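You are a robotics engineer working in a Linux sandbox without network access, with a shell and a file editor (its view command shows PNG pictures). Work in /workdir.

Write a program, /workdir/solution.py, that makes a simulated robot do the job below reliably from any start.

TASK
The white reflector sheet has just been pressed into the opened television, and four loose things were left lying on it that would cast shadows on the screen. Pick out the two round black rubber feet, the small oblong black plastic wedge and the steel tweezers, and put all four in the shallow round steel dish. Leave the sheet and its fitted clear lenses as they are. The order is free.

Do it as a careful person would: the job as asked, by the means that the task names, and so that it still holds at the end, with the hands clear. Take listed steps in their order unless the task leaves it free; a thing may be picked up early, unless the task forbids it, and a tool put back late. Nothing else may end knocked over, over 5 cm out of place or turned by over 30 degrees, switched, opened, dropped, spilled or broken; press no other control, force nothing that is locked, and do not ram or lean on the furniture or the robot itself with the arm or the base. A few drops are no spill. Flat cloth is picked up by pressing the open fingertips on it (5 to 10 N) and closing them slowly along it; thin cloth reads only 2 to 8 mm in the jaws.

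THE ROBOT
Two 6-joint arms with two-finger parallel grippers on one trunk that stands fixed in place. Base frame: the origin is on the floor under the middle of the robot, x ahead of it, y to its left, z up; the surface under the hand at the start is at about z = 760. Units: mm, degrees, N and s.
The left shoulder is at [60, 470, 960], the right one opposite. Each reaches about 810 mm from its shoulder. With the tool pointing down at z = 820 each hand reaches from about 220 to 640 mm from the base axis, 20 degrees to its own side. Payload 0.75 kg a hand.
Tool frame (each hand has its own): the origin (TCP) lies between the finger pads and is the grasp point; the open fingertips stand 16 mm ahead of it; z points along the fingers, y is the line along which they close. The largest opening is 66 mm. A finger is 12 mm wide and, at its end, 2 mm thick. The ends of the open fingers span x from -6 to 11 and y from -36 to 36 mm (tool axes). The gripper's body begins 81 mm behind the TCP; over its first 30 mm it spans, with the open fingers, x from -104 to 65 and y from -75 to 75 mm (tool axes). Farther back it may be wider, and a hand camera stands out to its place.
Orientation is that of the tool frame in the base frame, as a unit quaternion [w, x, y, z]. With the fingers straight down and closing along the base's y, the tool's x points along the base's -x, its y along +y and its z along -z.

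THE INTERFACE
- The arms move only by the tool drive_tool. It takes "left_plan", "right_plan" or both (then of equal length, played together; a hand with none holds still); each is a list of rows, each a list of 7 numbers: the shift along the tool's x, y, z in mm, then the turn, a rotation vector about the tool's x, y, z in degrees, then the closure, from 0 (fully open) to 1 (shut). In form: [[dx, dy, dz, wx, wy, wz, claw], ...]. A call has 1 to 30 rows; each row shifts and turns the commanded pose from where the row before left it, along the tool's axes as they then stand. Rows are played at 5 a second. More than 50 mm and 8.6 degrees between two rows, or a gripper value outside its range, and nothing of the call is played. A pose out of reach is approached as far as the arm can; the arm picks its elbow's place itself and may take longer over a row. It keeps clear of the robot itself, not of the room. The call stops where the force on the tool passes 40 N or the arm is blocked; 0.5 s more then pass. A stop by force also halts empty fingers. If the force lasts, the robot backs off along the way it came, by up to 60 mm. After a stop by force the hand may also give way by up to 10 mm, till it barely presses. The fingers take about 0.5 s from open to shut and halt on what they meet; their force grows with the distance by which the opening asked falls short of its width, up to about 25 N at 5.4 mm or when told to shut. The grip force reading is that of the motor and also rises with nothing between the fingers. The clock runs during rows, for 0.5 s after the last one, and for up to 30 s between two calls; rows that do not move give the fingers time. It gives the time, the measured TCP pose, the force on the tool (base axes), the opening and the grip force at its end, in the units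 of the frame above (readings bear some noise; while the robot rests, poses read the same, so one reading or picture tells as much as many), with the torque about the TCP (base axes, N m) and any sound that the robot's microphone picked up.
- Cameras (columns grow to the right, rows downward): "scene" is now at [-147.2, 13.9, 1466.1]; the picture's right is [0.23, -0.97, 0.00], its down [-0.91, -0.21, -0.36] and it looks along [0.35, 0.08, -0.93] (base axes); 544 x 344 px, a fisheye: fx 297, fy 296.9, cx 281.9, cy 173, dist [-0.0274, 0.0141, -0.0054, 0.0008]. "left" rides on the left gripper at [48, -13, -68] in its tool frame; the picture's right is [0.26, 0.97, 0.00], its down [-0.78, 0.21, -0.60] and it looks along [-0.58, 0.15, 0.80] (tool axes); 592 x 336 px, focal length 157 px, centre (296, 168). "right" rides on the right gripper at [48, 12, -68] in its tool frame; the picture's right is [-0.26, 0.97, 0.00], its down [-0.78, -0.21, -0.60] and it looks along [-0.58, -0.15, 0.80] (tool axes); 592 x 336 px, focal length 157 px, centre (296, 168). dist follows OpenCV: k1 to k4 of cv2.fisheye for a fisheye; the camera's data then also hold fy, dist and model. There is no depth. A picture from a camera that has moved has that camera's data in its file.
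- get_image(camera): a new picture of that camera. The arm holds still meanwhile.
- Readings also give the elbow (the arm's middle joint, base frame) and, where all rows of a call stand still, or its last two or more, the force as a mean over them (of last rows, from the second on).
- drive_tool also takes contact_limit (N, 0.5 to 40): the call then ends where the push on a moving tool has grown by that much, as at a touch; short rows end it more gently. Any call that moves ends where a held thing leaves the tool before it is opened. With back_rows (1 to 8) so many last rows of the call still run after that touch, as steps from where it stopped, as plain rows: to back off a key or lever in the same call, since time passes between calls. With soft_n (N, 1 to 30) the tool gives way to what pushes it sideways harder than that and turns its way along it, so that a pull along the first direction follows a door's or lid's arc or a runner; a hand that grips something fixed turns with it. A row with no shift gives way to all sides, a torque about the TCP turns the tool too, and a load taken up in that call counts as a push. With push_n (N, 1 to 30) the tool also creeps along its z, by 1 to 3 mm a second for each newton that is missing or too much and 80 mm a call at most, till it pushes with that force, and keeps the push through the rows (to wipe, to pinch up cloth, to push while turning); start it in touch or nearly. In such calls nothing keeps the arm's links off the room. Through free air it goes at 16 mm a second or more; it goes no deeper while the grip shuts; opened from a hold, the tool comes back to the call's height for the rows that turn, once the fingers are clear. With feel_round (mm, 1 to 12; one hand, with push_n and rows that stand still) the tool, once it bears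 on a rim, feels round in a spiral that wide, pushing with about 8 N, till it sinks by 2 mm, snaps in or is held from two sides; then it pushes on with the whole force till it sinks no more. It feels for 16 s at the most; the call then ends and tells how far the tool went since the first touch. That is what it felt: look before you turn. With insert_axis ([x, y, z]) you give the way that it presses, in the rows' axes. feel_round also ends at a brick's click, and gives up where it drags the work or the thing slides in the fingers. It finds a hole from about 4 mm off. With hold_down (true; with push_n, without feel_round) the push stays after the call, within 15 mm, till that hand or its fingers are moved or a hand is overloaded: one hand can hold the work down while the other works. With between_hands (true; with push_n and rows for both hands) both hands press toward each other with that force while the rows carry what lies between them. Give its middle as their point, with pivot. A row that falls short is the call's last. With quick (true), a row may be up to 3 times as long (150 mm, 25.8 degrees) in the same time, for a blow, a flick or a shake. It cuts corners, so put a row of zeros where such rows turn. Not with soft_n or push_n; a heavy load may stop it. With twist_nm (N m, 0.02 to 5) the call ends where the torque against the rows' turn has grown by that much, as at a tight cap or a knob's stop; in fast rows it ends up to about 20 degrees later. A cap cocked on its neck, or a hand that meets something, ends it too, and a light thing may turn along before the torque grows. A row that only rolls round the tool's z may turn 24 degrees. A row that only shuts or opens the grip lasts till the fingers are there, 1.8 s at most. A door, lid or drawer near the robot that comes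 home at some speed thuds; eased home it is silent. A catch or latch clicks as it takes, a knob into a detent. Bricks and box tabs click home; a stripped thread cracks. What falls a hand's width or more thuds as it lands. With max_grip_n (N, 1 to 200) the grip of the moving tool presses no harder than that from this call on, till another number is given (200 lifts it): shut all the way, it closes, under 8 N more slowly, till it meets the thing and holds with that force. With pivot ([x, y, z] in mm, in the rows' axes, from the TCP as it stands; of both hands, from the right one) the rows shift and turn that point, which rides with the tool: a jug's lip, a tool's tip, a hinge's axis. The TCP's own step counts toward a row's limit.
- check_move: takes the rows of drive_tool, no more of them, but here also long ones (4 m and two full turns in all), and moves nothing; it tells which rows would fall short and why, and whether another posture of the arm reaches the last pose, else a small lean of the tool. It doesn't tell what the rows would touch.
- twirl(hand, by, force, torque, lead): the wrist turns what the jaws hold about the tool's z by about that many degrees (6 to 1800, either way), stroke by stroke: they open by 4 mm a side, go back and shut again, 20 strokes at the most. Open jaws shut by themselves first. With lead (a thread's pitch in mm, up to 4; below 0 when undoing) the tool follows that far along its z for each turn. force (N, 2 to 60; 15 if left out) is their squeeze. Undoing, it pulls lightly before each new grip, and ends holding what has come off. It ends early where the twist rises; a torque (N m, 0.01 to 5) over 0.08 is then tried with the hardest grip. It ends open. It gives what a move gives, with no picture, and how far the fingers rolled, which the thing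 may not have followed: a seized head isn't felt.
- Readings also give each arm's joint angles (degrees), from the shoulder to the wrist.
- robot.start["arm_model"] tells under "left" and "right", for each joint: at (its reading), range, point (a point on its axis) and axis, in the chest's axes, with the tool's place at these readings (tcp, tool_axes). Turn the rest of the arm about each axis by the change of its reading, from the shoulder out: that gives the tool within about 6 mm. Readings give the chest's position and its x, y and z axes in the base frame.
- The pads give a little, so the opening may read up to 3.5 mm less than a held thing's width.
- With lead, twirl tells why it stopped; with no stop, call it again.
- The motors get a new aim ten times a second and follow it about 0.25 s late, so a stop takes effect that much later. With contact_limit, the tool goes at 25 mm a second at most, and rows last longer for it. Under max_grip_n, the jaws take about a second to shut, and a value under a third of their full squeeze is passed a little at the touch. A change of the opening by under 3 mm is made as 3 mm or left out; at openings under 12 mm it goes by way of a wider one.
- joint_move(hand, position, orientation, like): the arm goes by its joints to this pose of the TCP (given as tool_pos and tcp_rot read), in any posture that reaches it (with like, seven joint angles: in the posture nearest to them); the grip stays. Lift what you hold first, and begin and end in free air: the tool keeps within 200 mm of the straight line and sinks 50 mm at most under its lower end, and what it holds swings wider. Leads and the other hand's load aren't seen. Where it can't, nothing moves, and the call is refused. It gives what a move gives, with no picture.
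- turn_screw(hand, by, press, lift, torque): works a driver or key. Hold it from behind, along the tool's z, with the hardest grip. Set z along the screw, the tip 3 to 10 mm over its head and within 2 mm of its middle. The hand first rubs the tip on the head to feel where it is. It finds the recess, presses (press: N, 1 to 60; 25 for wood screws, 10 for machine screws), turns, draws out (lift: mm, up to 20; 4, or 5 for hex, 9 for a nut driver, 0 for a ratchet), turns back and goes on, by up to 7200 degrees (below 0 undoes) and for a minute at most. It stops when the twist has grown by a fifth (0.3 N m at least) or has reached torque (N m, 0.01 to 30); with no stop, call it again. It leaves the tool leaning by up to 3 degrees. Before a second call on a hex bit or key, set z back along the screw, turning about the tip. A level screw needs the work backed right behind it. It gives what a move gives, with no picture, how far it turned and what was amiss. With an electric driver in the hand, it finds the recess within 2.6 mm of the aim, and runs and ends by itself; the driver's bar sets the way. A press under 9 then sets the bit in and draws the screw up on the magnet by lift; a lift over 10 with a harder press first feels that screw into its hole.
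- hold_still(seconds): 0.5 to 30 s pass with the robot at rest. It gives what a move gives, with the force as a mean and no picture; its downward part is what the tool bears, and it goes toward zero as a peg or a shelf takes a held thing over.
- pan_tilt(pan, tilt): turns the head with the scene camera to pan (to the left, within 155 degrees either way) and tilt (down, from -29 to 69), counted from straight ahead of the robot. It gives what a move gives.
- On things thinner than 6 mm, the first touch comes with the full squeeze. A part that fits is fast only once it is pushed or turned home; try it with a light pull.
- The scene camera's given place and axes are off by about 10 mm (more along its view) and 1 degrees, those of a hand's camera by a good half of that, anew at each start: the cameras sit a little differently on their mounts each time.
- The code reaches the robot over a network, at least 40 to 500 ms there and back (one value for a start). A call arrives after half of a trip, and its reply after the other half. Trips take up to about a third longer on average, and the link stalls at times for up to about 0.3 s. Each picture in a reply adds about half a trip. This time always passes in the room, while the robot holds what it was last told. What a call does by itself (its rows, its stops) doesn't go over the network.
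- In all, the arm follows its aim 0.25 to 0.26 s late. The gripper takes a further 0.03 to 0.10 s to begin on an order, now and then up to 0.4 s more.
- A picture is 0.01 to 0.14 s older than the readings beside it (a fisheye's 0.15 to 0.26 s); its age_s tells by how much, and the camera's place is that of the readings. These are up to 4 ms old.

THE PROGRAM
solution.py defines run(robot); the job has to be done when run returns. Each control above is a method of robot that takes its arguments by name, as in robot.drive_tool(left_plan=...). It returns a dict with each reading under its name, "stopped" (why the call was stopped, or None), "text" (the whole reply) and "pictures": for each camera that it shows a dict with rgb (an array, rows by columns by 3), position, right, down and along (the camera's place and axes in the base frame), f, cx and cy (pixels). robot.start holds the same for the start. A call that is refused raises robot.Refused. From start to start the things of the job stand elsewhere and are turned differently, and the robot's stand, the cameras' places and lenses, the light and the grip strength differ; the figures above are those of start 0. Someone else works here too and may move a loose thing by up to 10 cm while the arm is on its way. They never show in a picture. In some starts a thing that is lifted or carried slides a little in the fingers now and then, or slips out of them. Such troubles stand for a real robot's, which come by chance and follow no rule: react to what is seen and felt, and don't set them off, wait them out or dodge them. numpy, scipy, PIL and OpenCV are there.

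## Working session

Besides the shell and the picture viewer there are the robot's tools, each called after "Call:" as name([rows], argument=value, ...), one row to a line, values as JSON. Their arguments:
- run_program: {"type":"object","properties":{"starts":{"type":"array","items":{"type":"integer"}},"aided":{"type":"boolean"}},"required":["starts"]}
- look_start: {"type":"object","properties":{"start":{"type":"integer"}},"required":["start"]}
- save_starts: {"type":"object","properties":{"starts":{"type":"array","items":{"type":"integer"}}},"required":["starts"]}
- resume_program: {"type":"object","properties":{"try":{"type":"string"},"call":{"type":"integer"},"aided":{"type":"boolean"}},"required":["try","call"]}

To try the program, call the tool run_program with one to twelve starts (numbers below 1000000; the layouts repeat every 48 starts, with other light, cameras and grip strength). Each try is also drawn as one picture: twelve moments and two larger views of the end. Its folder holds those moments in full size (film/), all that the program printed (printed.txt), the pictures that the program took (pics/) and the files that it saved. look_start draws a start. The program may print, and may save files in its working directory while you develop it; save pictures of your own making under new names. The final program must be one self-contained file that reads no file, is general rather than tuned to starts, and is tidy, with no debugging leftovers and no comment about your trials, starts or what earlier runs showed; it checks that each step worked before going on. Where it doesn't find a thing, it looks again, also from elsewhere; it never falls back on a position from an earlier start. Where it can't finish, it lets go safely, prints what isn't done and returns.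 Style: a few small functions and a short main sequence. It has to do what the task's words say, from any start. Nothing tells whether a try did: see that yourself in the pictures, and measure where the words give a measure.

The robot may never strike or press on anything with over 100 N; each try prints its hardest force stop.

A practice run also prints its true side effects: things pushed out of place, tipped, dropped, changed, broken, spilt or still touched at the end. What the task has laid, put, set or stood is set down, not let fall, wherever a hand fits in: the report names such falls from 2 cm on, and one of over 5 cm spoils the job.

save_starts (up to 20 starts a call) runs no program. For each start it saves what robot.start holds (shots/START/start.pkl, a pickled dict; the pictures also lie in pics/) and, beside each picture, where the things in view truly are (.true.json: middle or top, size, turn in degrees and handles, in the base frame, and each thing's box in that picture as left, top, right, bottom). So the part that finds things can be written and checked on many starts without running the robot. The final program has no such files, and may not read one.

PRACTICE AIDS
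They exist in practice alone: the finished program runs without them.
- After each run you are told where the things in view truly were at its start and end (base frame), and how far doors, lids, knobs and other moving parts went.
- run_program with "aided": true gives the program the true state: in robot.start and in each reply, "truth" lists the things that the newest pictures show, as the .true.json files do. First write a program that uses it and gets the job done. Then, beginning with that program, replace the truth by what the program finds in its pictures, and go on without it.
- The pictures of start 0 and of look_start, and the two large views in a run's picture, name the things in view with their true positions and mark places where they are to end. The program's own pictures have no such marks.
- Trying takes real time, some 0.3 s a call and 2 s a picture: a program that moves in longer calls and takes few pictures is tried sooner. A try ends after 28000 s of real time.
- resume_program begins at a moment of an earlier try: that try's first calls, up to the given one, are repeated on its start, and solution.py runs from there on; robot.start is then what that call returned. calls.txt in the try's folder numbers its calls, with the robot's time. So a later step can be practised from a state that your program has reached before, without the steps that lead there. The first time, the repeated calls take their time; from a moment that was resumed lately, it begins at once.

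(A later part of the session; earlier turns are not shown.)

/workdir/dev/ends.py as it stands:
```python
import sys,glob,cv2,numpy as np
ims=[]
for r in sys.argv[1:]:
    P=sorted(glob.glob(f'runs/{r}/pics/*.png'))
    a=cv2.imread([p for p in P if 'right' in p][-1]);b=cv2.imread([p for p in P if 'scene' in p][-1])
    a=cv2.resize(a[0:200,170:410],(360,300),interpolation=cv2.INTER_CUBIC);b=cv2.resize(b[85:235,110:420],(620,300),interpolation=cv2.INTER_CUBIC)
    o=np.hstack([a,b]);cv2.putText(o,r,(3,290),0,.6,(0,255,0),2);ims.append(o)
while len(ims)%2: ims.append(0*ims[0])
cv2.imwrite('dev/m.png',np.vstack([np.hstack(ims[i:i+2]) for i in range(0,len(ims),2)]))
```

View /workdir/dev/m.png

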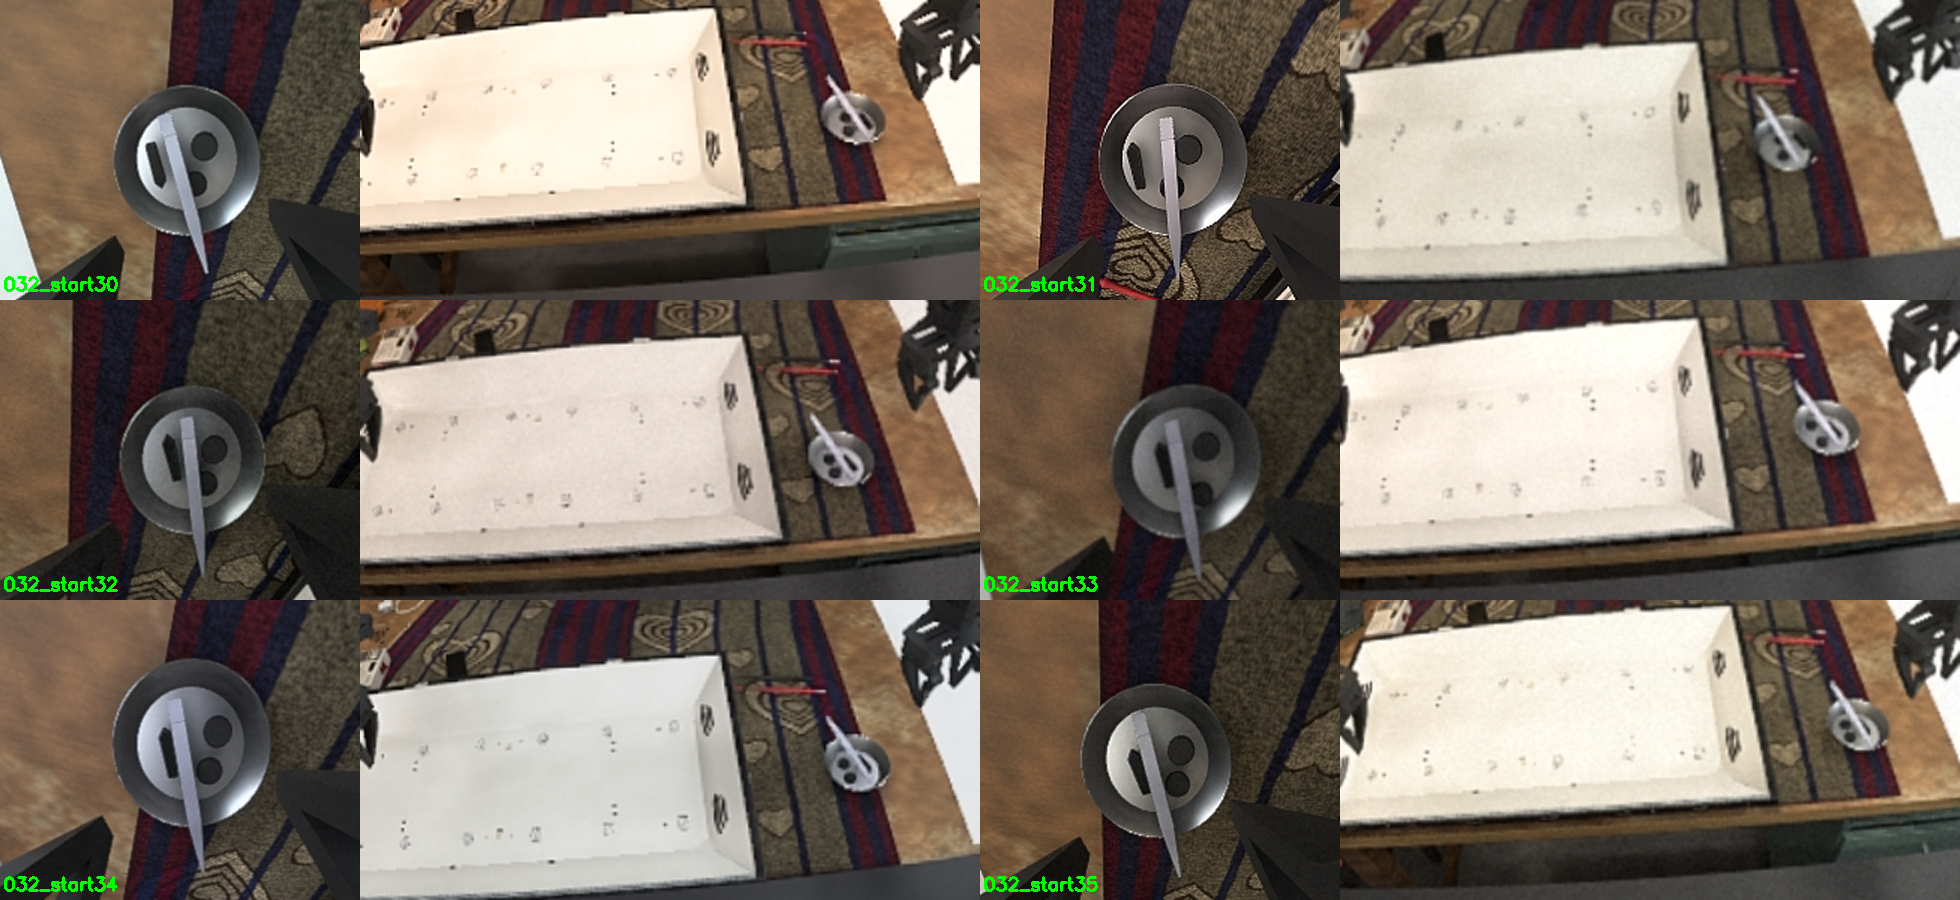

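Call:
run_program(starts=[36,37,38,39,40,41,42,43,44,45,46,47], aided=false)

```text
start 36: the program ran to its end; ended at 398 s after 283 calls; force stops 0; side effects: none; picture: runs/033_start36/film.png
truly, at the start (base frame, mm): black plastic wedge middle [391.0, 50.0, 777.0], turned -83.0 degrees; steel screw dish middle [316.0, -152.0, 774.0], turned -26.0 degrees; rubber foot middle [400.0, 100.0, 776.0], turned -90.0 degrees; rubber foot middle [400.0, 140.0, 775.0], turned -88.0 degrees; steel tweezers middle [389.0, 192.0, 773.0], turned -4.0 degrees; white reflector sheet middle [401.0, 299.0, 782.0], its own corners [[201.0, 648.0, 809.0], [201.0, -48.0, 809.0], [602.0, -48.0, 808.0], [602.0, 648.0, 808.0]], 100% lying open; opened television middle [400.0, 298.0, 788.0], turned -90.0 degrees; sprung leg of the steel tweezers middle [388.0, 192.0, 776.0], turned to 3.4 degrees (shut 0.0, open 4.0); heart pattern blanket middle [585.0, 193.0, 761.0], its own corners [[210.0, 683.0, 761.0], [210.0, -265.0, 761.0], [960.0, -265.0, 761.0], [960.0, 532.0, 761.0]], 100% lying open; red probe of the LED tester middle [550.0, -172.0, 766.0], turned -98.0 degrees; black probe of the LED tester middle [580.0, -172.0, 766.0], turned -98.0 degrees; black stand foot of the television middle [664.0, 429.0, 768.0], turned -164.0 degrees
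truly, at the end (base frame, mm): black plastic wedge middle [319.0, -165.0, 770.0], turned -160.0 degrees; steel screw dish middle [314.0, -140.0, 774.0], turned -26.0 degrees; rubber foot middle [327.0, -133.0, 770.0], turned -104.0 degrees; rubber foot middle [295.0, -130.0, 770.0], turned -103.0 degrees; steel tweezers middle [326.0, -140.0, 787.0], turned 22.0 degrees; white reflector sheet middle [402.0, 300.0, 782.0], its own corners [[201.0, 649.0, 808.0], [202.0, -47.0, 808.0], [603.0, -46.0, 809.0], [602.0, 649.0, 809.0]], 100% lying open; opened television middle [400.0, 299.0, 788.0], turned -90.0 degrees; sprung leg of the steel tweezers middle [326.0, -140.0, 790.0], turned to 3.4 degrees (shut 0.0, open 4.0); red probe of the LED tester middle [550.0, -172.0, 766.0], turned -98.0 degrees; black probe of the LED tester middle [580.0, -172.0, 766.0], turned -98.0 degrees; black lead of the multimeter middle [349.0, 688.0, 746.0]; heart pattern blanket middle [585.0, 193.0, 761.0], its own corners [[210.0, 683.0, 761.0], [210.0, -265.0, 761.0], [960.0, -265.0, 761.0], [960.0, 532.0, 761.0]], 100% lying open; black stand foot of the television middle [664.0, 429.0, 768.0], turned -164.0 degrees; white diffuser plate middle [585.0, -595.0, 761.0], turned 0.0 degrees
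truly, parts that move: sprung leg of the steel tweezers turns from 0 (shut) to 4 (open) degrees: 3.4 at the start, 3.3 to 3.6 on the way, 3.4 at the end
Trying again: the left arm stopped: stopped in row 6 (left hand): the held thing left the tool; the commanded pose is now the measured one
All four things lie in the dish.

start 37: the program ran to its end; ended at 254 s after 220 calls; force stops 0; side effects: none; picture: runs/033_start37/film.png
truly, at the start (base frame, mm): black plastic wedge middle [441.0, -50.0, 777.0], turned -82.0 degrees; steel screw dish middle [437.0, -331.0, 774.0], turned -81.0 degrees; rubber foot middle [450.0, 0.0, 776.0], turned -90.0 degrees; rubber foot middle [450.0, 40.0, 775.0], turned -87.0 degrees; steel tweezers middle [439.0, 92.0, 773.0], turned -4.0 degrees; sprung leg of the steel tweezers middle [438.0, 92.0, 776.0], turned to 3.4 degrees (shut 0.0, open 4.0); white reflector sheet middle [451.0, 199.0, 782.0], its own corners [[251.0, 548.0, 809.0], [251.0, -148.0, 809.0], [652.0, -148.0, 808.0], [652.0, 548.0, 808.0]], 100% lying open; opened television middle [450.0, 198.0, 788.0], turned -90.0 degrees; red probe of the LED tester middle [600.0, -273.0, 766.0], turned -98.0 degrees; black probe of the LED tester middle [630.0, -273.0, 766.0], turned -98.0 degrees; heart pattern blanket middle [635.0, 93.0, 761.0], its own corners [[260.0, 583.0, 761.0], [260.0, -365.0, 761.0], [1010.0, -365.0, 761.0], [1010.0, 432.0, 761.0]], 100% lying open
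truly, at the end (base frame, mm): black plastic wedge middle [447.0, -353.0, 770.0], turned -162.0 degrees; steel screw dish middle [441.0, -336.0, 774.0], turned -81.0 degrees; rubber foot middle [456.0, -321.0, 770.0], turned -120.0 degrees; rubber foot middle [423.0, -322.0, 770.0], turned -121.0 degrees; steel tweezers middle [463.0, -329.0, 781.0], turned 17.0 degrees; sprung leg of the steel tweezers middle [462.0, -329.0, 784.0], turned to 3.4 degrees (shut 0.0, open 4.0); white reflector sheet middle [452.0, 200.0, 782.0], its own corners [[252.0, 548.0, 808.0], [252.0, -147.0, 808.0], [653.0, -147.0, 809.0], [652.0, 549.0, 809.0]], 100% lying open; opened television middle [450.0, 199.0, 788.0], turned -90.0 degrees; black lead of the multimeter middle [399.0, 588.0, 746.0]; red probe of the multimeter middle [423.0, 604.0, 764.0], turned 0.0 degrees; red lead of the multimeter middle [439.0, 589.0, 758.0]; red probe of the LED tester middle [600.0, -273.0, 766.0], turned -98.0 degrees; black probe of the LED tester middle [630.0, -273.0, 766.0], turned -98.0 degrees
truly, parts that move: sprung leg of the steel tweezers turns from 0 (shut) to 4 (open) degrees: 3.4 at the start, 3.3 to 3.6 on the way, 3.4 at the end; top drawer of the chest slides from 0 (shut) to 380 (open) mm: 0 at the start, 0 to 0 on the way, 0 at the end
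All four things lie in the dish.

start 38: the program ran to its end; ended at 498 s after 322 calls; force stops 0; side effects: none; picture: runs/033_start38/film.png
truly, at the start (base frame, mm): black plastic wedge middle [491.0, 50.0, 777.0], turned -84.0 degrees; steel screw dish middle [498.0, -219.0, 774.0], turned -17.0 degrees; rubber foot middle [500.0, 99.0, 776.0], turned -90.0 degrees; rubber foot middle [500.0, 140.0, 775.0], turned -88.0 degrees; steel tweezers middle [489.0, 192.0, 773.0], turned -4.0 degrees; sprung leg of the steel tweezers middle [488.0, 192.0, 776.0], turned to 3.4 degrees (shut 0.0, open 4.0); red probe of the LED tester middle [650.0, -173.0, 766.0], turned -98.0 degrees; white reflector sheet middle [501.0, 299.0, 782.0], its own corners [[301.0, 648.0, 809.0], [301.0, -48.0, 809.0], [702.0, -48.0, 808.0], [702.0, 648.0, 808.0]], 100% lying open; opened television middle [500.0, 298.0, 788.0], turned -90.0 degrees; black probe of the LED tester middle [680.0, -173.0, 766.0], turned -98.0 degrees
truly, at the end (base frame, mm): black plastic wedge middle [502.0, -236.0, 770.0], turned 23.0 degrees; steel screw dish middle [502.0, -219.0, 774.0], turned -19.0 degrees; rubber foot middle [512.0, -202.0, 770.0], turned -100.0 degrees; rubber foot middle [484.0, -203.0, 770.0], turned -111.0 degrees; steel tweezers middle [524.0, -210.0, 781.0], turned 21.0 degrees; sprung leg of the steel tweezers middle [523.0, -210.0, 784.0], turned to 3.4 degrees (shut 0.0, open 4.0); white reflector sheet middle [503.0, 300.0, 782.0], its own corners [[302.0, 648.0, 808.0], [303.0, -47.0, 808.0], [703.0, -47.0, 810.0], [703.0, 649.0, 809.0]], 100% lying open; opened television middle [500.0, 299.0, 788.0], turned -90.0 degrees; red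 probe of the LED tester middle [650.0, -173.0, 766.0], turned -98.0 degrees; black lead of the multimeter middle [449.0, 688.0, 746.0]; red lead of the multimeter middle [489.0, 689.0, 758.0]
truly, parts that move: sprung leg of the steel tweezers turns from 0 (shut) to 4 (open) degrees: 3.4 at the start, 2 to 3.4 on the way, 3.4 at the end; top drawer of the chest slides from 0 (shut) to 380 (open) mm: 0 at the start, 0 to 0 on the way, 0 at the end
All four things lie in the dish.

start 39: the program ran to its end; ended at 381 s after 291 calls; force stops 0; side effects: none; picture: runs/033_start39/film.png
truly, at the start (base frame, mm): black plastic wedge middle [441.0, 0.0, 776.0], turned -83.0 degrees; steel screw dish middle [466.0, -292.0, 774.0], turned -96.0 degrees; rubber foot middle [450.0, 50.0, 776.0], turned -90.0 degrees; rubber foot middle [450.0, 90.0, 775.0], turned -88.0 degrees; steel tweezers middle [439.0, 142.0, 773.0], turned -4.0 degrees; red probe of the LED tester middle [600.0, -222.0, 766.0], turned -98.0 degrees; sprung leg of the steel tweezers middle [438.0, 142.0, 776.0], turned to 3.4 degrees (shut 0.0, open 4.0); black probe of the LED tester middle [630.0, -222.0, 766.0], turned -98.0 degrees; white reflector sheet middle [451.0, 249.0, 782.0], its own corners [[251.0, 598.0, 809.0], [251.0, -98.0, 809.0], [652.0, -98.0, 808.0], [652.0, 598.0, 808.0]], 100% lying open; opened television middle [450.0, 248.0, 788.0], turned -90.0 degrees
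truly, at the end (base frame, mm): black plastic wedge middle [472.0, -316.0, 770.0], turned -157.0 degrees; steel screw dish middle [469.0, -293.0, 774.0], turned -95.0 degrees; rubber foot middle [486.0, -280.0, 770.0], turned -96.0 degrees; rubber foot middle [455.0, -282.0, 770.0], turned -107.0 degrees; steel tweezers middle [490.0, -287.0, 781.0], turned 23.0 degrees; sprung leg of the steel tweezers middle [489.0, -287.0, 784.0], turned to 3.4 degrees (shut 0.0, open 4.0); white reflector sheet middle [451.0, 250.0, 782.0], its own corners [[251.0, 599.0, 808.0], [251.0, -96.0, 809.0], [651.0, -97.0, 808.0], [652.0, 599.0, 809.0]], 100% lying open; opened television middle [450.0, 248.0, 788.0], turned -90.0 degrees; red probe of the LED tester middle [600.0, -222.0, 766.0], turned -98.0 degrees; black lead of the multimeter middle [399.0, 638.0, 746.0]; red lead of the multimeter middle [439.0, 640.0, 758.0]; black probe of the LED tester middle [630.0, -222.0, 766.0], turned -98.0 degrees
truly, parts that move: sprung leg of the steel tweezers turns from 0 (shut) to 4 (open) degrees: 3.4 at the start, 3.2 to 3.4 on the way, 3.4 at the end; top drawer of the chest slides from 0 (shut) to 380 (open) mm: 0 at the start, 0 to 0 on the way, 0 at the end; second drawer of the chest slides from 0 (shut) to 380 (open) mm: 0 at the start, 0 to 0 on the way, 0 at the end
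All four things lie in the dish.

start 40: the program ran to its end; ended at 347 s after 256 calls; force stops 0; side effects: none; picture: runs/033_start40/film.png
truly, at the start (base frame, mm): black plastic wedge middle [441.0, 0.0, 777.0], turned -82.0 degrees; steel screw dish middle [458.0, -280.0, 774.0], turned -39.0 degrees; rubber foot middle [450.0, 50.0, 776.0], turned -90.0 degrees; rubber foot middle [450.0, 90.0, 775.0], turned -87.0 degrees; steel tweezers middle [439.0, 142.0, 773.0], turned -4.0 degrees; sprung leg of the steel tweezers middle [438.0, 142.0, 776.0], turned to 3.4 degrees (shut 0.0, open 4.0); white reflector sheet middle [451.0, 249.0, 782.0], its own corners [[251.0, 598.0, 809.0], [251.0, -98.0, 809.0], [652.0, -98.0, 808.0], [652.0, 598.0, 808.0]], 100% lying open; opened television middle [450.0, 248.0, 788.0], turned -90.0 degrees; red probe of the LED tester middle [600.0, -223.0, 766.0], turned -98.0 degrees; heart pattern blanket middle [635.0, 143.0, 761.0], its own corners [[260.0, 633.0, 761.0], [260.0, -315.0, 761.0], [1010.0, -315.0, 761.0], [1010.0, 482.0, 761.0]], 100% lying open; black probe of the LED tester middle [630.0, -223.0, 766.0], turned -98.0 degrees
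truly, at the end (base frame, mm): black plastic wedge middle [463.0, -306.0, 770.0], turned -146.0 degrees; steel screw dish middle [460.0, -285.0, 774.0], turned -37.0 degrees; rubber foot middle [469.0, -266.0, 770.0], turned -108.0 degrees; rubber foot middle [438.0, -274.0, 770.0], turned -79.0 degrees; steel tweezers middle [482.0, -278.0, 781.0], turned 28.0 degrees; sprung leg of the steel tweezers middle [481.0, -279.0, 784.0], turned to 3.4 degrees (shut 0.0, open 4.0); white reflector sheet middle [451.0, 251.0, 782.0], its own corners [[252.0, 600.0, 808.0], [251.0, -96.0, 809.0], [651.0, -97.0, 808.0], [652.0, 599.0, 809.0]], 100% lying open; opened television middle [450.0, 249.0, 788.0], turned -90.0 degrees; red probe of the LED tester middle [600.0, -223.0, 766.0], turned -98.0 degrees; black lead of the multimeter middle [399.0, 638.0, 746.0]; red lead of the multimeter middle [439.0, 639.0, 758.0]; black probe of the LED tester middle [630.0, -223.0, 766.0], turned -98.0 degrees
truly, parts that move: sprung leg of the steel tweezers turns from 0 (shut) to 4 (open) degrees: 3.4 at the start, 3.3 to 3.6 on the way, 3.4 at the end; top drawer of the chest slides from 0 (shut) to 380 (open) mm: 0 at the start, 0 to 0 on the way, 0 at the end
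All four things lie in the dish.

start 41: the program ran to its end; ended at 422 s after 331 calls; force stops 0; side effects: none; picture: runs/033_start41/film.png
truly, at the start (base frame, mm): black plastic wedge middle [441.0, 50.0, 777.0], turned -83.0 degrees; steel screw dish middle [403.0, -184.0, 774.0], turned -48.0 degrees; rubber foot middle [450.0, 100.0, 776.0], turned -89.0 degrees; rubber foot middle [450.0, 140.0, 775.0], turned -89.0 degrees; steel tweezers middle [439.0, 192.0, 773.0], turned -4.0 degrees; white reflector sheet middle [451.0, 299.0, 782.0], its own corners [[251.0, 648.0, 809.0], [251.0, -48.0, 809.0], [652.0, -48.0, 808.0], [652.0, 648.0, 808.0]], 100% lying open; opened television middle [450.0, 298.0, 788.0], turned -90.0 degrees; sprung leg of the steel tweezers middle [438.0, 192.0, 776.0], turned to 3.4 degrees (shut 0.0, open 4.0); red probe of the LED tester middle [600.0, -172.0, 766.0], turned -98.0 degrees; black probe of the LED tester middle [630.0, -172.0, 766.0], turned -98.0 degrees; heart pattern blanket middle [635.0, 193.0, 761.0], its own corners [[260.0, 683.0, 761.0], [260.0, -265.0, 761.0], [1010.0, -265.0, 761.0], [1010.0, 532.0, 761.0]], 100% lying open; black stand foot of the television middle [714.0, 429.0, 768.0], turned -164.0 degrees
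truly, at the end (base frame, mm): black plastic wedge middle [411.0, -207.0, 770.0], turned 18.0 degrees; steel screw dish middle [402.0, -189.0, 774.0], turned -50.0 degrees; steel tweezers middle [422.0, -182.0, 781.0], turned 22.0 degrees; sprung leg of the steel tweezers middle [421.0, -182.0, 784.0], turned to 3.4 degrees (shut 0.0, open 4.0); white reflector sheet middle [451.0, 300.0, 782.0], its own corners [[251.0, 649.0, 808.0], [251.0, -47.0, 809.0], [652.0, -46.0, 808.0], [651.0, 649.0, 809.0]], 100% lying open; opened television middle [450.0, 298.0, 788.0], turned -90.0 degrees; red probe of the LED tester middle [600.0, -172.0, 766.0], turned -98.0 degrees; black lead of the multimeter middle [399.0, 688.0, 746.0]; black probe of the LED tester middle [630.0, -172.0, 766.0], turned -98.0 degrees; red lead of the multimeter middle [439.0, 690.0, 758.0]; heart pattern blanket middle [635.0, 193.0, 761.0], its own corners [[260.0, 683.0, 761.0], [261.0, -265.0, 761.0], [1010.0, -265.0, 761.0], [1010.0, 532.0, 761.0]], 100% lying open
truly, parts that move: sprung leg of the steel tweezers turns from 0 (shut) to 4 (open) degrees: 3.4 at the start, 2.2 to 3.6 on the way, 3.4 at the end; top drawer of the chest slides from 0 (shut) to 380 (open) mm: 0 at the start, 0 to 0 on the way, 0 at the end
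All four things lie in the dish.

start 42: the program ran to its end; ended at 875 s after 695 calls; force stops 0; side effects: tweezers was dropped, not set down; steel tweezers was let fall 5 cm into its place; picture: runs/033_start42/film.png
truly, at the start (base frame, mm): steel screw dish middle [410.0, -212.0, 774.0], turned 102.0 degrees; rubber foot middle [500.0, 90.0, 775.0], turned -89.0 degrees; steel tweezers middle [489.0, 142.0, 773.0], turned -4.0 degrees; sprung leg of the steel tweezers middle [488.0, 142.0, 776.0], turned to 3.4 degrees (shut 0.0, open 4.0); white reflector sheet middle [501.0, 249.0, 782.0], its own corners [[301.0, 598.0, 809.0], [301.0, -98.0, 809.0], [702.0, -98.0, 808.0], [702.0, 598.0, 808.0]], 100% lying open; opened television middle [500.0, 248.0, 788.0], turned -90.0 degrees; red probe of the LED tester middle [650.0, -223.0, 766.0], turned -98.0 degrees
truly, at the end (base frame, mm): black plastic wedge middle [413.0, -228.0, 770.0], turned 21.0 degrees; steel screw dish middle [407.0, -201.0, 774.0], turned 101.0 degrees; rubber foot middle [424.0, -191.0, 770.0], turned -97.0 degrees; steel tweezers middle [454.0, 46.0, 777.0], turned 171.0 degrees; white reflector sheet middle [503.0, 249.0, 782.0], its own corners [[301.0, 597.0, 809.0], [304.0, -99.0, 808.0], [705.0, -96.0, 810.0], [702.0, 599.0, 808.0]], 100% lying open; opened television middle [501.0, 249.0, 788.0], turned -90.0 degrees; black lead of the multimeter middle [449.0, 638.0, 746.0]; red lead of the multimeter middle [489.0, 639.0, 758.0]; red probe of the LED tester middle [650.0, -223.0, 766.0], turned -98.0 degrees; sprung leg of the steel tweezers middle [454.0, 42.0, 777.0], turned to 3.5 degrees (shut 0.0, open 4.0); black probe of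 the LED tester middle [680.0, -223.0, 766.0], turned -98.0 degrees
truly, parts that move: sprung leg of the steel tweezers turns from 0 (shut) to 4 (open) degrees: 3.4 at the start, -0.1 to 3.6 on the way, 3.5 at the end; top drawer of the chest slides from 0 (shut) to 380 (open) mm: 0 at the start, 0 to 0 on the way, 0 at the end
Trying again: the right hand does not hold the tweezers
Trying again: the left arm stopped: stopped in row 12 (left hand): the held thing left the tool; the commanded pose is now the measured one
Trying again: the right hand does not hold the tweezers
Trying again: the left hand does not hold the tweezers
Trying again: the right hand does not hold the tweezers
Trying again: the tweezers is not where it was
Trying again: the right hand does not hold the tweezers
Trying again: the right hand does not hold the tweezers
Trying again: the left hand does not hold the tweezers
Trying again: the left hand does not hold the tweezers
Trying again: the left hand does not hold the tweezers
Trying again: the left hand does not hold the tweezers
Trying again: the left hand does not hold the tweezers
Not done: the dish shows 3 of the 3 black things, and no tweezers.

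start 43: the program ran to its end; ended at 447 s after 290 calls; force stops 0; side effects: none; picture: runs/033_start43/film.png
truly, at the start (base frame, mm): black plastic wedge middle [441.0, 0.0, 777.0], turned -83.0 degrees; steel screw dish middle [500.0, -294.0, 774.0], turned 175.0 degrees; rubber foot middle [450.0, 49.0, 776.0], turned -90.0 degrees; rubber foot middle [450.0, 90.0, 775.0], turned -87.0 degrees; steel tweezers middle [439.0, 142.0, 773.0], turned -4.0 degrees; red probe of the LED tester middle [600.0, -223.0, 766.0], turned -98.0 degrees; black probe of the LED tester middle [630.0, -223.0, 766.0], turned -98.0 degrees; sprung leg of the steel tweezers middle [438.0, 142.0, 776.0], turned to 3.4 degrees (shut 0.0, open 4.0); white reflector sheet middle [451.0, 249.0, 782.0], its own corners [[251.0, 598.0, 809.0], [251.0, -98.0, 809.0], [652.0, -98.0, 808.0], [652.0, 598.0, 808.0]], 100% lying open; opened television middle [450.0, 248.0, 788.0], turned -90.0 degrees; heart pattern blanket middle [635.0, 143.0, 761.0], its own corners [[260.0, 633.0, 761.0], [260.0, -315.0, 761.0], [1010.0, -315.0, 761.0], [1010.0, 482.0, 761.0]], 100% lying open
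truly, at the end (base frame, mm): black plastic wedge middle [512.0, -320.0, 770.0], turned -160.0 degrees; steel screw dish middle [504.0, -296.0, 774.0], turned 174.0 degrees; rubber foot middle [517.0, -283.0, 770.0], turned -95.0 degrees; rubber foot middle [489.0, -283.0, 770.0], turned -99.0 degrees; steel tweezers middle [531.0, -292.0, 782.0], turned 22.0 degrees; sprung leg of the steel tweezers middle [530.0, -292.0, 785.0], turned to 3.4 degrees (shut 0.0, open 4.0); white reflector sheet middle [451.0, 251.0, 782.0], its own corners [[251.0, 600.0, 809.0], [250.0, -96.0, 809.0], [651.0, -96.0, 808.0], [652.0, 599.0, 809.0]], 100% lying open; opened television middle [450.0, 249.0, 788.0], turned -90.0 degrees; red probe of the LED tester middle [600.0, -223.0, 766.0], turned -98.0 degrees; black lead of the multimeter middle [399.0, 638.0, 746.0]; red lead of the multimeter middle [439.0, 639.0, 758.0]; black probe of the LED tester middle [630.0, -223.0, 766.0], turned -98.0 degrees
truly, parts that move: sprung leg of the steel tweezers turns from 0 (shut) to 4 (open) degrees: 3.4 at the start, 3.2 to 3.5 on the way, 3.4 at the end; top drawer of the chest slides from 0 (shut) to 380 (open) mm: 0 at the start, 0 to 0 on the way, 0 at the end
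All four things lie in the dish.

start 44: the program ran to its end; ended at 394 s after 292 calls; force stops 0; side effects: none; picture: runs/033_start44/film.png
truly, at the start (base frame, mm): black plastic wedge middle [491.0, 0.0, 777.0], turned -84.0 degrees; steel screw dish middle [531.0, -267.0, 774.0], turned 141.0 degrees; rubber foot middle [500.0, 50.0, 776.0], turned -89.0 degrees; rubber foot middle [500.0, 90.0, 775.0], turned -87.0 degrees; steel tweezers middle [489.0, 142.0, 773.0], turned -4.0 degrees; sprung leg of the steel tweezers middle [488.0, 142.0, 776.0], turned to 3.4 degrees (shut 0.0, open 4.0); white reflector sheet middle [501.0, 249.0, 782.0], its own corners [[301.0, 598.0, 809.0], [301.0, -98.0, 809.0], [702.0, -98.0, 808.0], [702.0, 598.0, 808.0]], 100% lying open; opened television middle [500.0, 248.0, 788.0], turned -90.0 degrees; red probe of the LED tester middle [650.0, -223.0, 766.0], turned -98.0 degrees; black probe of the LED tester middle [680.0, -223.0, 766.0], turned -98.0 degrees; heart pattern blanket middle [685.0, 143.0, 761.0], its own corners [[310.0, 633.0, 761.0], [310.0, -315.0, 761.0], [1060.0, -315.0, 761.0], [1060.0, 482.0, 761.0]], 100% lying open
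truly, at the end (base frame, mm): black plastic wedge middle [538.0, -289.0, 770.0], turned -155.0 degrees; steel screw dish middle [533.0, -267.0, 774.0], turned 143.0 degrees; rubber foot middle [545.0, -256.0, 770.0], turned -104.0 degrees; rubber foot middle [514.0, -256.0, 770.0], turned -98.0 degrees; steel tweezers middle [556.0, -262.0, 781.0], turned 26.0 degrees; sprung leg of the steel tweezers middle [555.0, -263.0, 784.0], turned to 3.4 degrees (shut 0.0, open 4.0); white reflector sheet middle [502.0, 250.0, 782.0], its own corners [[302.0, 599.0, 808.0], [302.0, -97.0, 808.0], [703.0, -97.0, 809.0], [703.0, 599.0, 809.0]], 100% lying open; opened television middle [500.0, 249.0, 788.0], turned -90.0 degrees; black lead of the multimeter middle [449.0, 638.0, 746.0]; red lead of the multimeter middle [489.0, 639.0, 758.0]; red probe of the LED tester middle [650.0, -223.0, 766.0], turned -98.0 degrees; black probe of the LED tester middle [680.0, -223.0, 766.0], turned -98.0 degrees
truly, parts that move: sprung leg of the steel tweezers turns from 0 (shut) to 4 (open) degrees: 3.4 at the start, 2.4 to 3.4 on the way, 3.4 at the end; top drawer of the chest slides from 0 (shut) to 380 (open) mm: 0 at the start, 0 to 0 on the way, 0 at the end
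All four things lie in the dish.

start 45: the program ran to its end; ended at 325 s after 257 calls; force stops 0; side effects: none; picture: runs/033_start45/film.png
truly, at the start (base frame, mm): black plastic wedge middle [391.0, 0.0, 777.0], turned -83.0 degrees; steel screw dish middle [356.0, -248.0, 774.0], turned 34.0 degrees; rubber foot middle [400.0, 50.0, 776.0], turned -90.0 degrees; rubber foot middle [400.0, 90.0, 775.0], turned -89.0 degrees; steel tweezers middle [389.0, 142.0, 773.0], turned -4.0 degrees; sprung leg of the steel tweezers middle [388.0, 142.0, 776.0], turned to 3.4 degrees (shut 0.0, open 4.0); white reflector sheet middle [401.0, 249.0, 782.0], its own corners [[201.0, 598.0, 809.0], [201.0, -98.0, 809.0], [602.0, -98.0, 808.0], [602.0, 598.0, 808.0]], 100% lying open; opened television middle [400.0, 248.0, 788.0], turned -90.0 degrees; heart pattern blanket middle [585.0, 143.0, 761.0], its own corners [[210.0, 633.0, 761.0], [210.0, -315.0, 761.0], [960.0, -315.0, 761.0], [960.0, 482.0, 761.0]], 100% lying open; red probe of the LED tester middle [550.0, -222.0, 766.0], turned -98.0 degrees
truly, at the end (base frame, mm): black plastic wedge middle [362.0, -268.0, 770.0], turned -159.0 degrees; steel screw dish middle [355.0, -238.0, 774.0], turned 34.0 degrees; rubber foot middle [366.0, -234.0, 770.0], turned -122.0 degrees; rubber foot middle [339.0, -230.0, 770.0], turned -97.0 degrees; steel tweezers middle [376.0, -231.0, 781.0], turned 22.0 degrees; sprung leg of the steel tweezers middle [375.0, -231.0, 784.0], turned to 3.4 degrees (shut 0.0, open 4.0); white reflector sheet middle [402.0, 250.0, 782.0], its own corners [[201.0, 599.0, 808.0], [202.0, -97.0, 808.0], [603.0, -96.0, 809.0], [602.0, 599.0, 809.0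]], 100% lying open; opened television middle [400.0, 249.0, 788.0], turned -90.0 degrees; red probe of the LED tester middle [550.0, -222.0, 766.0], turned -98.0 degrees; black probe of the LED tester middle [580.0, -222.0, 766.0], turned -98.0 degrees; red lead of the multimeter middle [389.0, 640.0, 758.0]; black stand foot of the television middle [664.0, 379.0, 768.0], turned -164.0 degrees; heart pattern blanket middle [585.0, 143.0, 761.0], its own corners [[210.0, 633.0, 761.0], [211.0, -315.0, 761.0], [960.0, -315.0, 761.0], [960.0, 482.0, 761.0]], 100% lying open
truly, parts that move: sprung leg of the steel tweezers turns from 0 (shut) to 4 (open) degrees: 3.4 at the start, 3.3 to 3.5 on the way, 3.4 at the end
All four things lie in the dish.

start 46: the program ran to its end; ended at 336 s after 221 calls; force stops 0; side effects: none; picture: runs/033_start46/film.png
truly, at the start (base frame, mm): black plastic wedge middle [441.0, -50.0, 777.0], turned -82.0 degrees; steel screw dish middle [475.0, -314.0, 774.0], turned -99.0 degrees; rubber foot middle [450.0, 0.0, 776.0], turned -90.0 degrees; rubber foot middle [450.0, 40.0, 775.0], turned -87.0 degrees; steel tweezers middle [439.0, 92.0, 773.0], turned -4.0 degrees; sprung leg of the steel tweezers middle [438.0, 92.0, 776.0], turned to 3.4 degrees (shut 0.0, open 4.0); white reflector sheet middle [451.0, 199.0, 782.0], its own corners [[251.0, 548.0, 809.0], [251.0, -148.0, 809.0], [652.0, -148.0, 808.0], [652.0, 548.0, 808.0]], 100% lying open; opened television middle [450.0, 198.0, 788.0], turned -90.0 degrees; red probe of the LED tester middle [600.0, -273.0, 766.0], turned -98.0 degrees; black probe of the LED tester middle [630.0, -273.0, 766.0], turned -98.0 degrees
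truly, at the end (base frame, mm): black plastic wedge middle [485.0, -332.0, 770.0], turned -154.0 degrees; steel screw dish middle [479.0, -318.0, 774.0], turned -98.0 degrees; rubber foot middle [488.0, -302.0, 770.0], turned -114.0 degrees; rubber foot middle [460.0, -305.0, 770.0], turned -114.0 degrees; steel tweezers middle [502.0, -308.0, 781.0], turned 18.0 degrees; sprung leg of the steel tweezers middle [501.0, -309.0, 785.0], turned to 3.4 degrees (shut 0.0, open 4.0); white reflector sheet middle [452.0, 200.0, 782.0], its own corners [[251.0, 549.0, 809.0], [251.0, -147.0, 809.0], [652.0, -147.0, 808.0], [652.0, 549.0, 808.0]], 100% lying open; opened television middle [450.0, 199.0, 788.0], turned -90.0 degrees; black lead of the multimeter middle [399.0, 588.0, 746.0]; red lead of the multimeter middle [439.0, 589.0, 758.0]; red probe of the LED tester middle [600.0, -273.0, 766.0], turned -98.0 degrees; black probe of the LED tester middle [630.0, -273.0, 766.0], turned -98.0 degrees
truly, parts that move: sprung leg of the steel tweezers turns from 0 (shut) to 4 (open) degrees: 3.4 at the start, 3.3 to 3.6 on the way, 3.4 at the end; top drawer of the chest slides from 0 (shut) to 380 (open) mm: 0 at the start, 0 to 0 on the way, 0 at the end
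All four things lie in the dish.

start 47: the program ran to its end; ended at 501 s after 330 calls; force stops 0; side effects: none; picture: runs/033_start47/film.png
truly, at the start (base frame, mm): black plastic wedge middle [441.0, 50.0, 777.0], turned -83.0 degrees; steel screw dish middle [442.0, -208.0, 774.0], turned 101.0 degrees; rubber foot middle [450.0, 99.0, 776.0], turned -90.0 degrees; rubber foot middle [450.0, 140.0, 775.0], turned -87.0 degrees; steel tweezers middle [439.0, 192.0, 773.0], turned -4.0 degrees; sprung leg of the steel tweezers middle [438.0, 192.0, 776.0], turned to 3.4 degrees (shut 0.0, open 4.0); white reflector sheet middle [451.0, 299.0, 782.0], its own corners [[251.0, 648.0, 809.0], [251.0, -48.0, 809.0], [652.0, -48.0, 808.0], [652.0, 648.0, 808.0]], 100% lying open; opened television middle [450.0, 298.0, 788.0], turned -90.0 degrees; heart pattern blanket middle [635.0, 193.0, 761.0], its own corners [[260.0, 683.0, 761.0], [260.0, -265.0, 761.0], [1010.0, -265.0, 761.0], [1010.0, 532.0, 761.0]], 100% lying open; red probe of the LED tester middle [600.0, -172.0, 766.0], turned -98.0 degrees; black probe of the LED tester middle [630.0, -172.0, 766.0], turned -98.0 degrees; black stand foot of the television middle [714.0, 429.0, 768.0], turned -164.0 degrees
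truly, at the end (base frame, mm): black plastic wedge middle [454.0, -227.0, 770.0], turned 28.0 degrees; steel screw dish middle [446.0, -213.0, 774.0], turned 101.0 degrees; rubber foot middle [458.0, -194.0, 770.0], turned -93.0 degrees; rubber foot middle [429.0, -198.0, 770.0], turned -145.0 degrees; steel tweezers middle [469.0, -205.0, 781.0], turned 25.0 degrees; white reflector sheet middle [451.0, 301.0, 782.0], its own corners [[251.0, 650.0, 808.0], [251.0, -46.0, 809.0], [652.0, -46.0, 808.0], [652.0, 650.0, 809.0]], 100% lying open; sprung leg of the steel tweezers middle [468.0, -206.0, 784.0], turned to 3.4 degrees (shut 0.0, open 4.0); opened television middle [450.0, 299.0, 788.0], turned -90.0 degrees; red probe of the LED tester middle [600.0, -172.0, 766.0], turned -98.0 degrees; black lead of the multimeter middle [399.0, 688.0, 746.0]; black probe of the LED tester middle [630.0, -172.0, 766.0], turned -98.0 degrees; red lead of the multimeter middle [439.0, 690.0, 758.0]; heart pattern blanket middle [635.0, 193.0, 761.0], its own corners [[260.0, 683.0, 761.0], [260.0, -265.0, 761.0], [1010.0, -265.0, 761.0], [1010.0, 532.0, 761.0]], 100% lying open
truly, parts that move: sprung leg of the steel tweezers turns from 0 (shut) to 4 (open) degrees: 3.4 at the start, 2.8 to 3.4 on the way, 3.4 at the end; top drawer of the chest slides from 0 (shut) to 380 (open) mm: 0 at the start, 0 to 0 on the way, 0 at the end
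All four things lie in the dish.
```

```bash
cd /workdir; python dev/ends.py 033_start36 033_start41 033_start42 033_start37 033_start38 033_start39 033_start40 033_start43 033_start44 033_start45 033_start46 033_start47; python -c "
import cv2;a=cv2.imread('dev/m.png');cv2.imwrite('dev/m.png',cv2.resize(a,None,fx=.72,fy=.72,interpolation=cv2.INTER_AREA))"; ls runs/033_start42/pics | grep png | tr '\n' ' ' | sed 's/.png//g'
```

```text
000_left 000_right 000_scene 005_scene 007_right 009_right 012_right 014_right 016_right 019_scene 021_right 025_left 027_left 030_left 032_left 034_left 037_left 039_left 045_left 051_left 071_scene 073_right 076_right 078_right 084_right 090_right 100_right 116_scene 118_right 122_left 124_left 129_left 137_left 158_scene 160_right 162_right 164_right 170_right 176_right 187_right 201_scene 203_right 206_left 208_left 214_left 221_left 241_scene 243_right 245_right 247_right 252_right 259_right 270_right 284_scene 286_right 289_left 291_left 296_left 304_left 319_scene 321_right 323_right 325_right 331_right 337_right 343_scene 345_right 348_left 350_left 355_left 362_left 369_scene 371_right 373_right 375_right 380_right 385_right 396_scene 398_right 401_left 403_left 408_left 415_left 422_scene 424_right 426_right 429_left 432_right 434_right 441_right 446_right 456_scene 458_right 460_right 462_right 464_right 466_right 468_right 470_right 473_left 477_right 479_right 484_right 488_scene 490_right 492_right 494_right 496_right 498_right 500_right 502_right 505_left 508_right 510_right 517_right 522_right 532_scene 534_right 536_right 538_right 540_right 542_right 544_right 546_right 548_right 550_right 552_right 554_right 557_left 561_right 563_right 568_right 575_right 585_scene 587_right 590_left 592_left 597_left 604_left 615_scene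 617_right 620_left 623_left 625_left 631_left 636_left 647_scene 649_right 652_left 655_left 657_left 662_left 668_left 679_scene 681_right 684_left 687_left 689_left 694_left 701_left 712_scene 714_right 717_left 719_left 721_left 726_left 733_left 
```

View /workdir/dev/m.png

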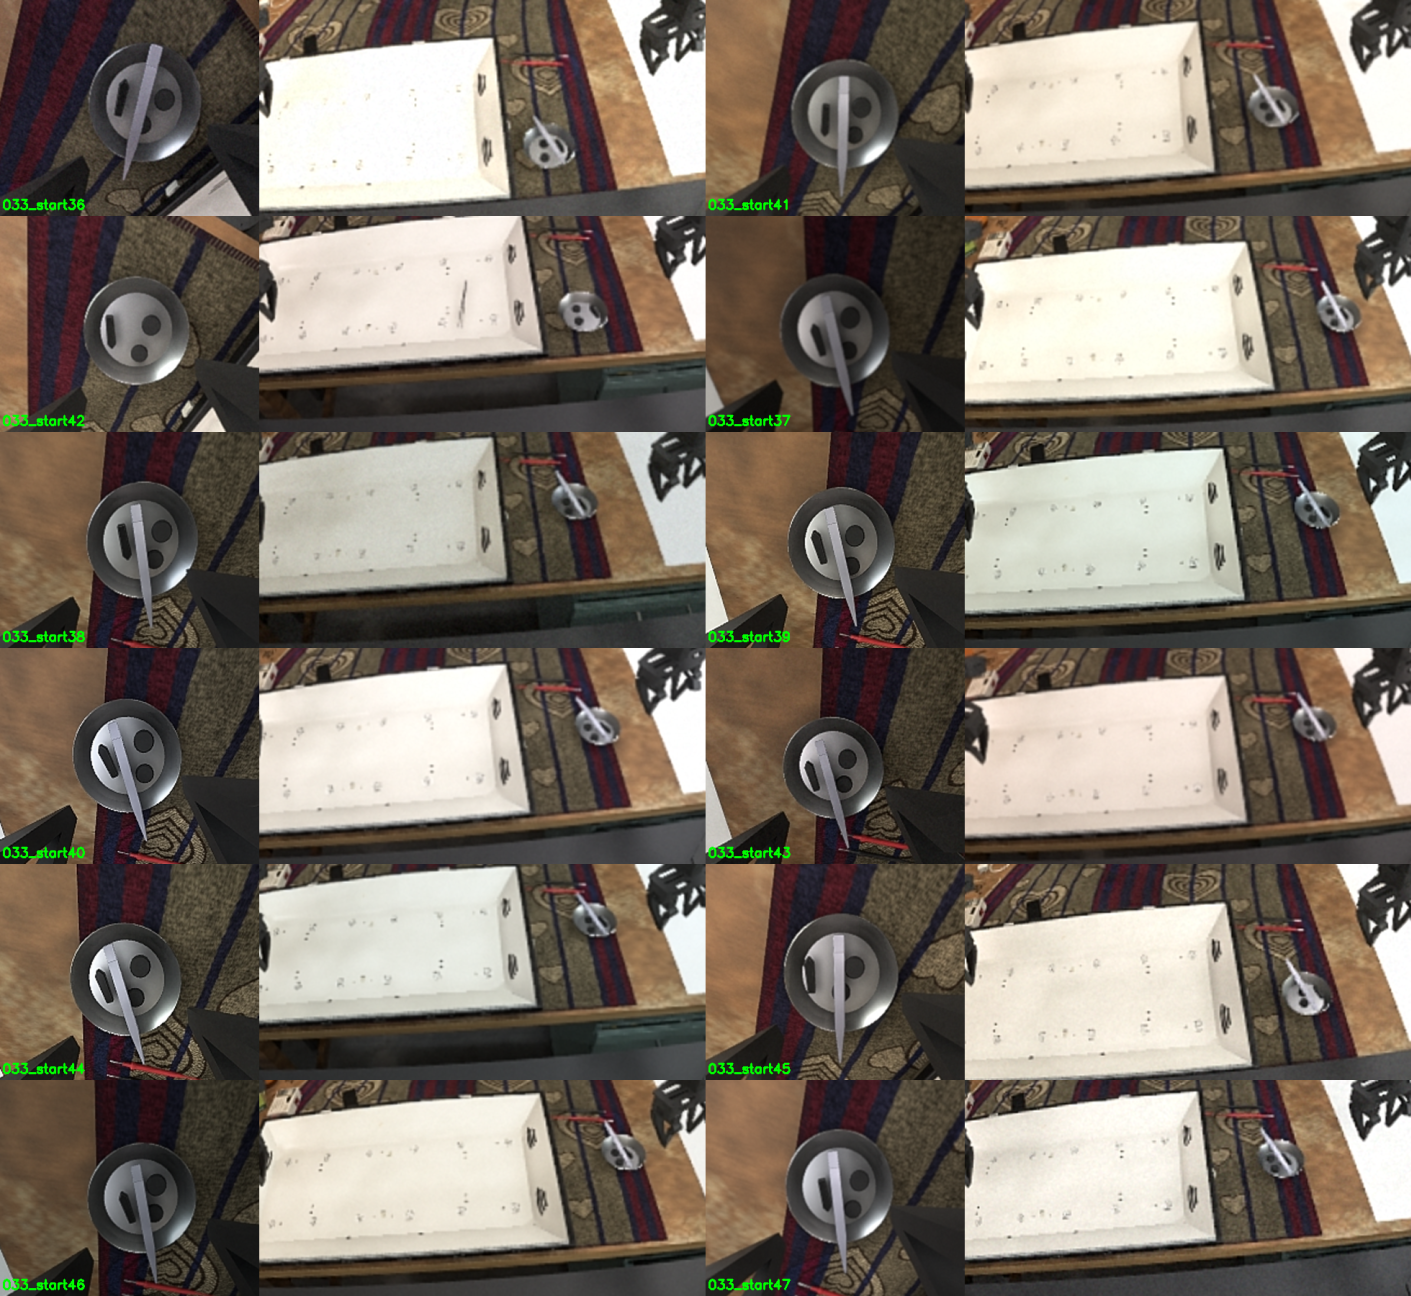

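```bash
cd /workdir; cat > dev/pq.py <<'E'
import sys,cv2,numpy as np,glob
# pq.py cols scale run n n n ...
cols,sc,run=int(sys.argv[1]),float(sys.argv[2]),sys.argv[3];ims=[]
for n in sys.argv[4:]:
    if 'start' in n: run=n;continue
    f=glob.glob(f'runs/{run}/pics/{int(n):03d}_*.png')[0];p=cv2.imread(f)
    p=cv2.resize(p[95:225,220:393] if 'scene' in f else p[0:255,126:466],(340,255),interpolation=cv2.INTER_CUBIC)
    cv2.putText(p,run[-2:]+':'+f.split('/')[-1][:-4],(3,250),0,.5,(0,220,0),2);ims.append(cv2.resize(p,None,fx=sc,fy=sc))
while len(ims)%cols: ims.append(0*ims[0])
cv2.imwrite('dev/m.png',np.vstack([np.hstack(ims[i:i+cols]) for i in range(0,len(ims),cols)]))
E
python dev/pq.py 4 1 033_start42 284 304 319 325 331 337 343 362 369 385 396 415 422 446 484 733
```

```text
(no output)
```

View /workdir/dev/m.png

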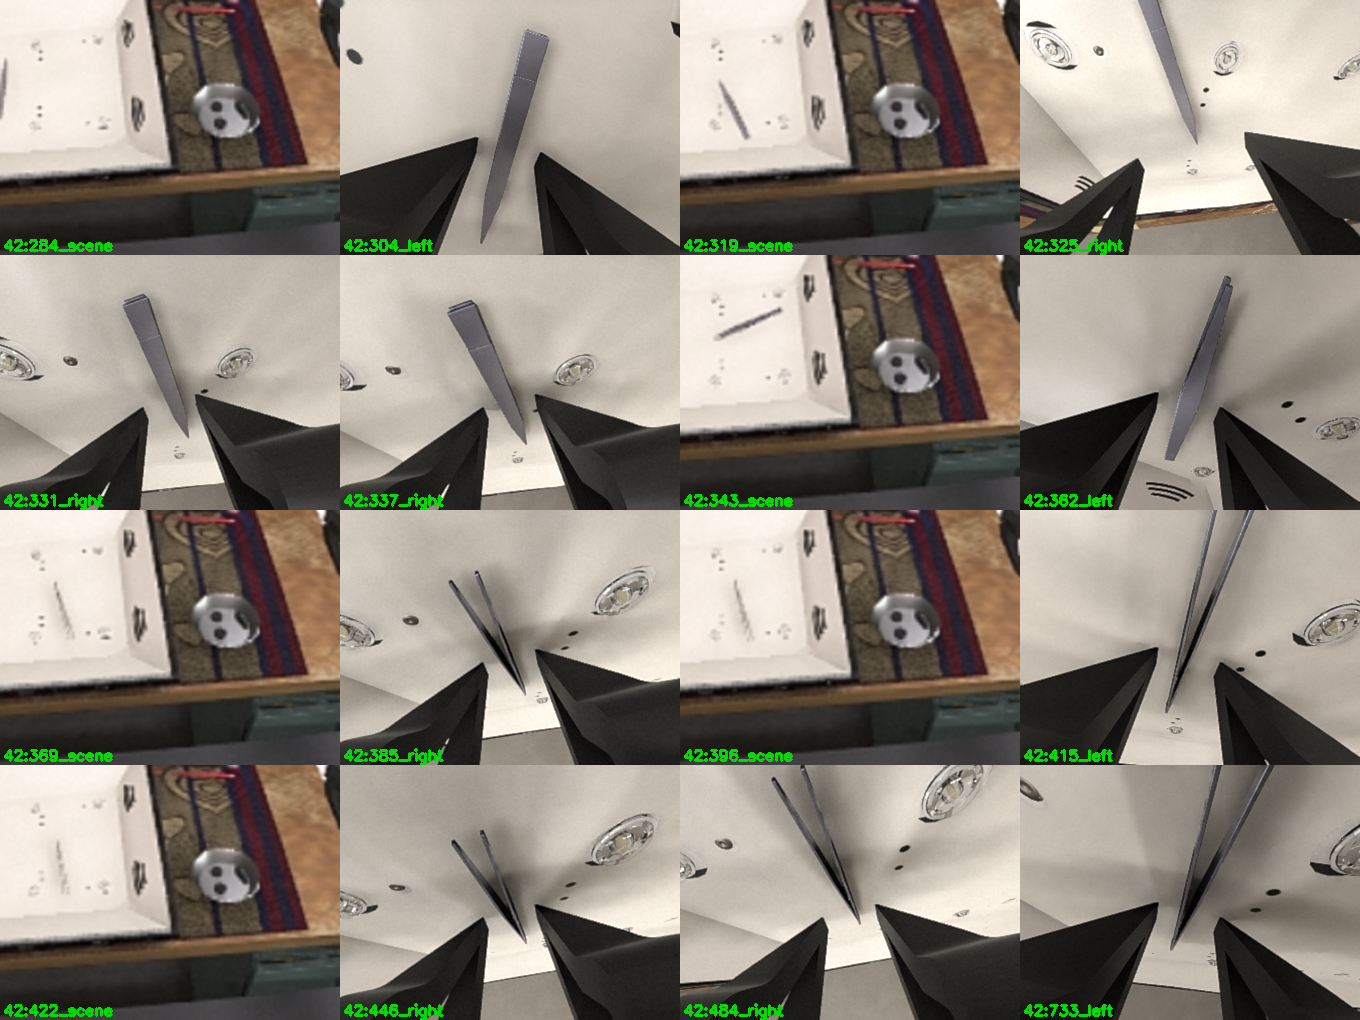

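```bash
cd /workdir; ls runs/033_start36/pics | grep png | tr '\n' ' ' | sed 's/.png//g' | cut -d' ' -f48-; python - <<'E'
import glob
for run in ('033_start42','033_start36'):
    P=sorted(glob.glob(f'runs/{run}/pics/*.png'))[3:]
    C=[l.split()[0] for l in open(f'runs/{run}/calls.txt') if 'get_image' in l]
    print(run,len(P),len(C),[(p.split('/')[-1][:-4],c) for p,c in zip(P,C)][(52 if '42' in run else 46):(80 if '42' in run else 99)])
E
```

```text
251_scene 253_right 256_left 258_left 265_left 271_left 279_scene 281_right 283_right 285_right 290_right 297_right 306_right 318_scene 320_right 
033_start42 164 164 [('289_left', '256'), ('291_left', '258'), ('296_left', '263'), ('304_left', '270'), ('319_scene', '284'), ('321_right', '286'), ('323_right', '288'), ('325_right', '290'), ('331_right', '296'), ('337_right', '301'), ('343_scene', '307'), ('345_right', '309'), ('348_left', '312'), ('350_left', '314'), ('355_left', '319'), ('362_left', '325'), ('369_scene', '332'), ('371_right', '334'), ('373_right', '336'), ('375_right', '338'), ('380_right', '343'), ('385_right', '348'), ('396_scene', '358'), ('398_right', '360'), ('401_left', '363'), ('403_left', '365'), ('408_left', '370'), ('415_left', '377')]
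033_start36 59 59 [('256_left', '222'), ('258_left', '224'), ('265_left', '230'), ('271_left', '236'), ('279_scene', '243'), ('281_right', '245'), ('283_right', '247'), ('285_right', '249'), ('290_right', '254'), ('297_right', '260'), ('306_right', '269'), ('318_scene', '280'), ('320_right', '282')]
```

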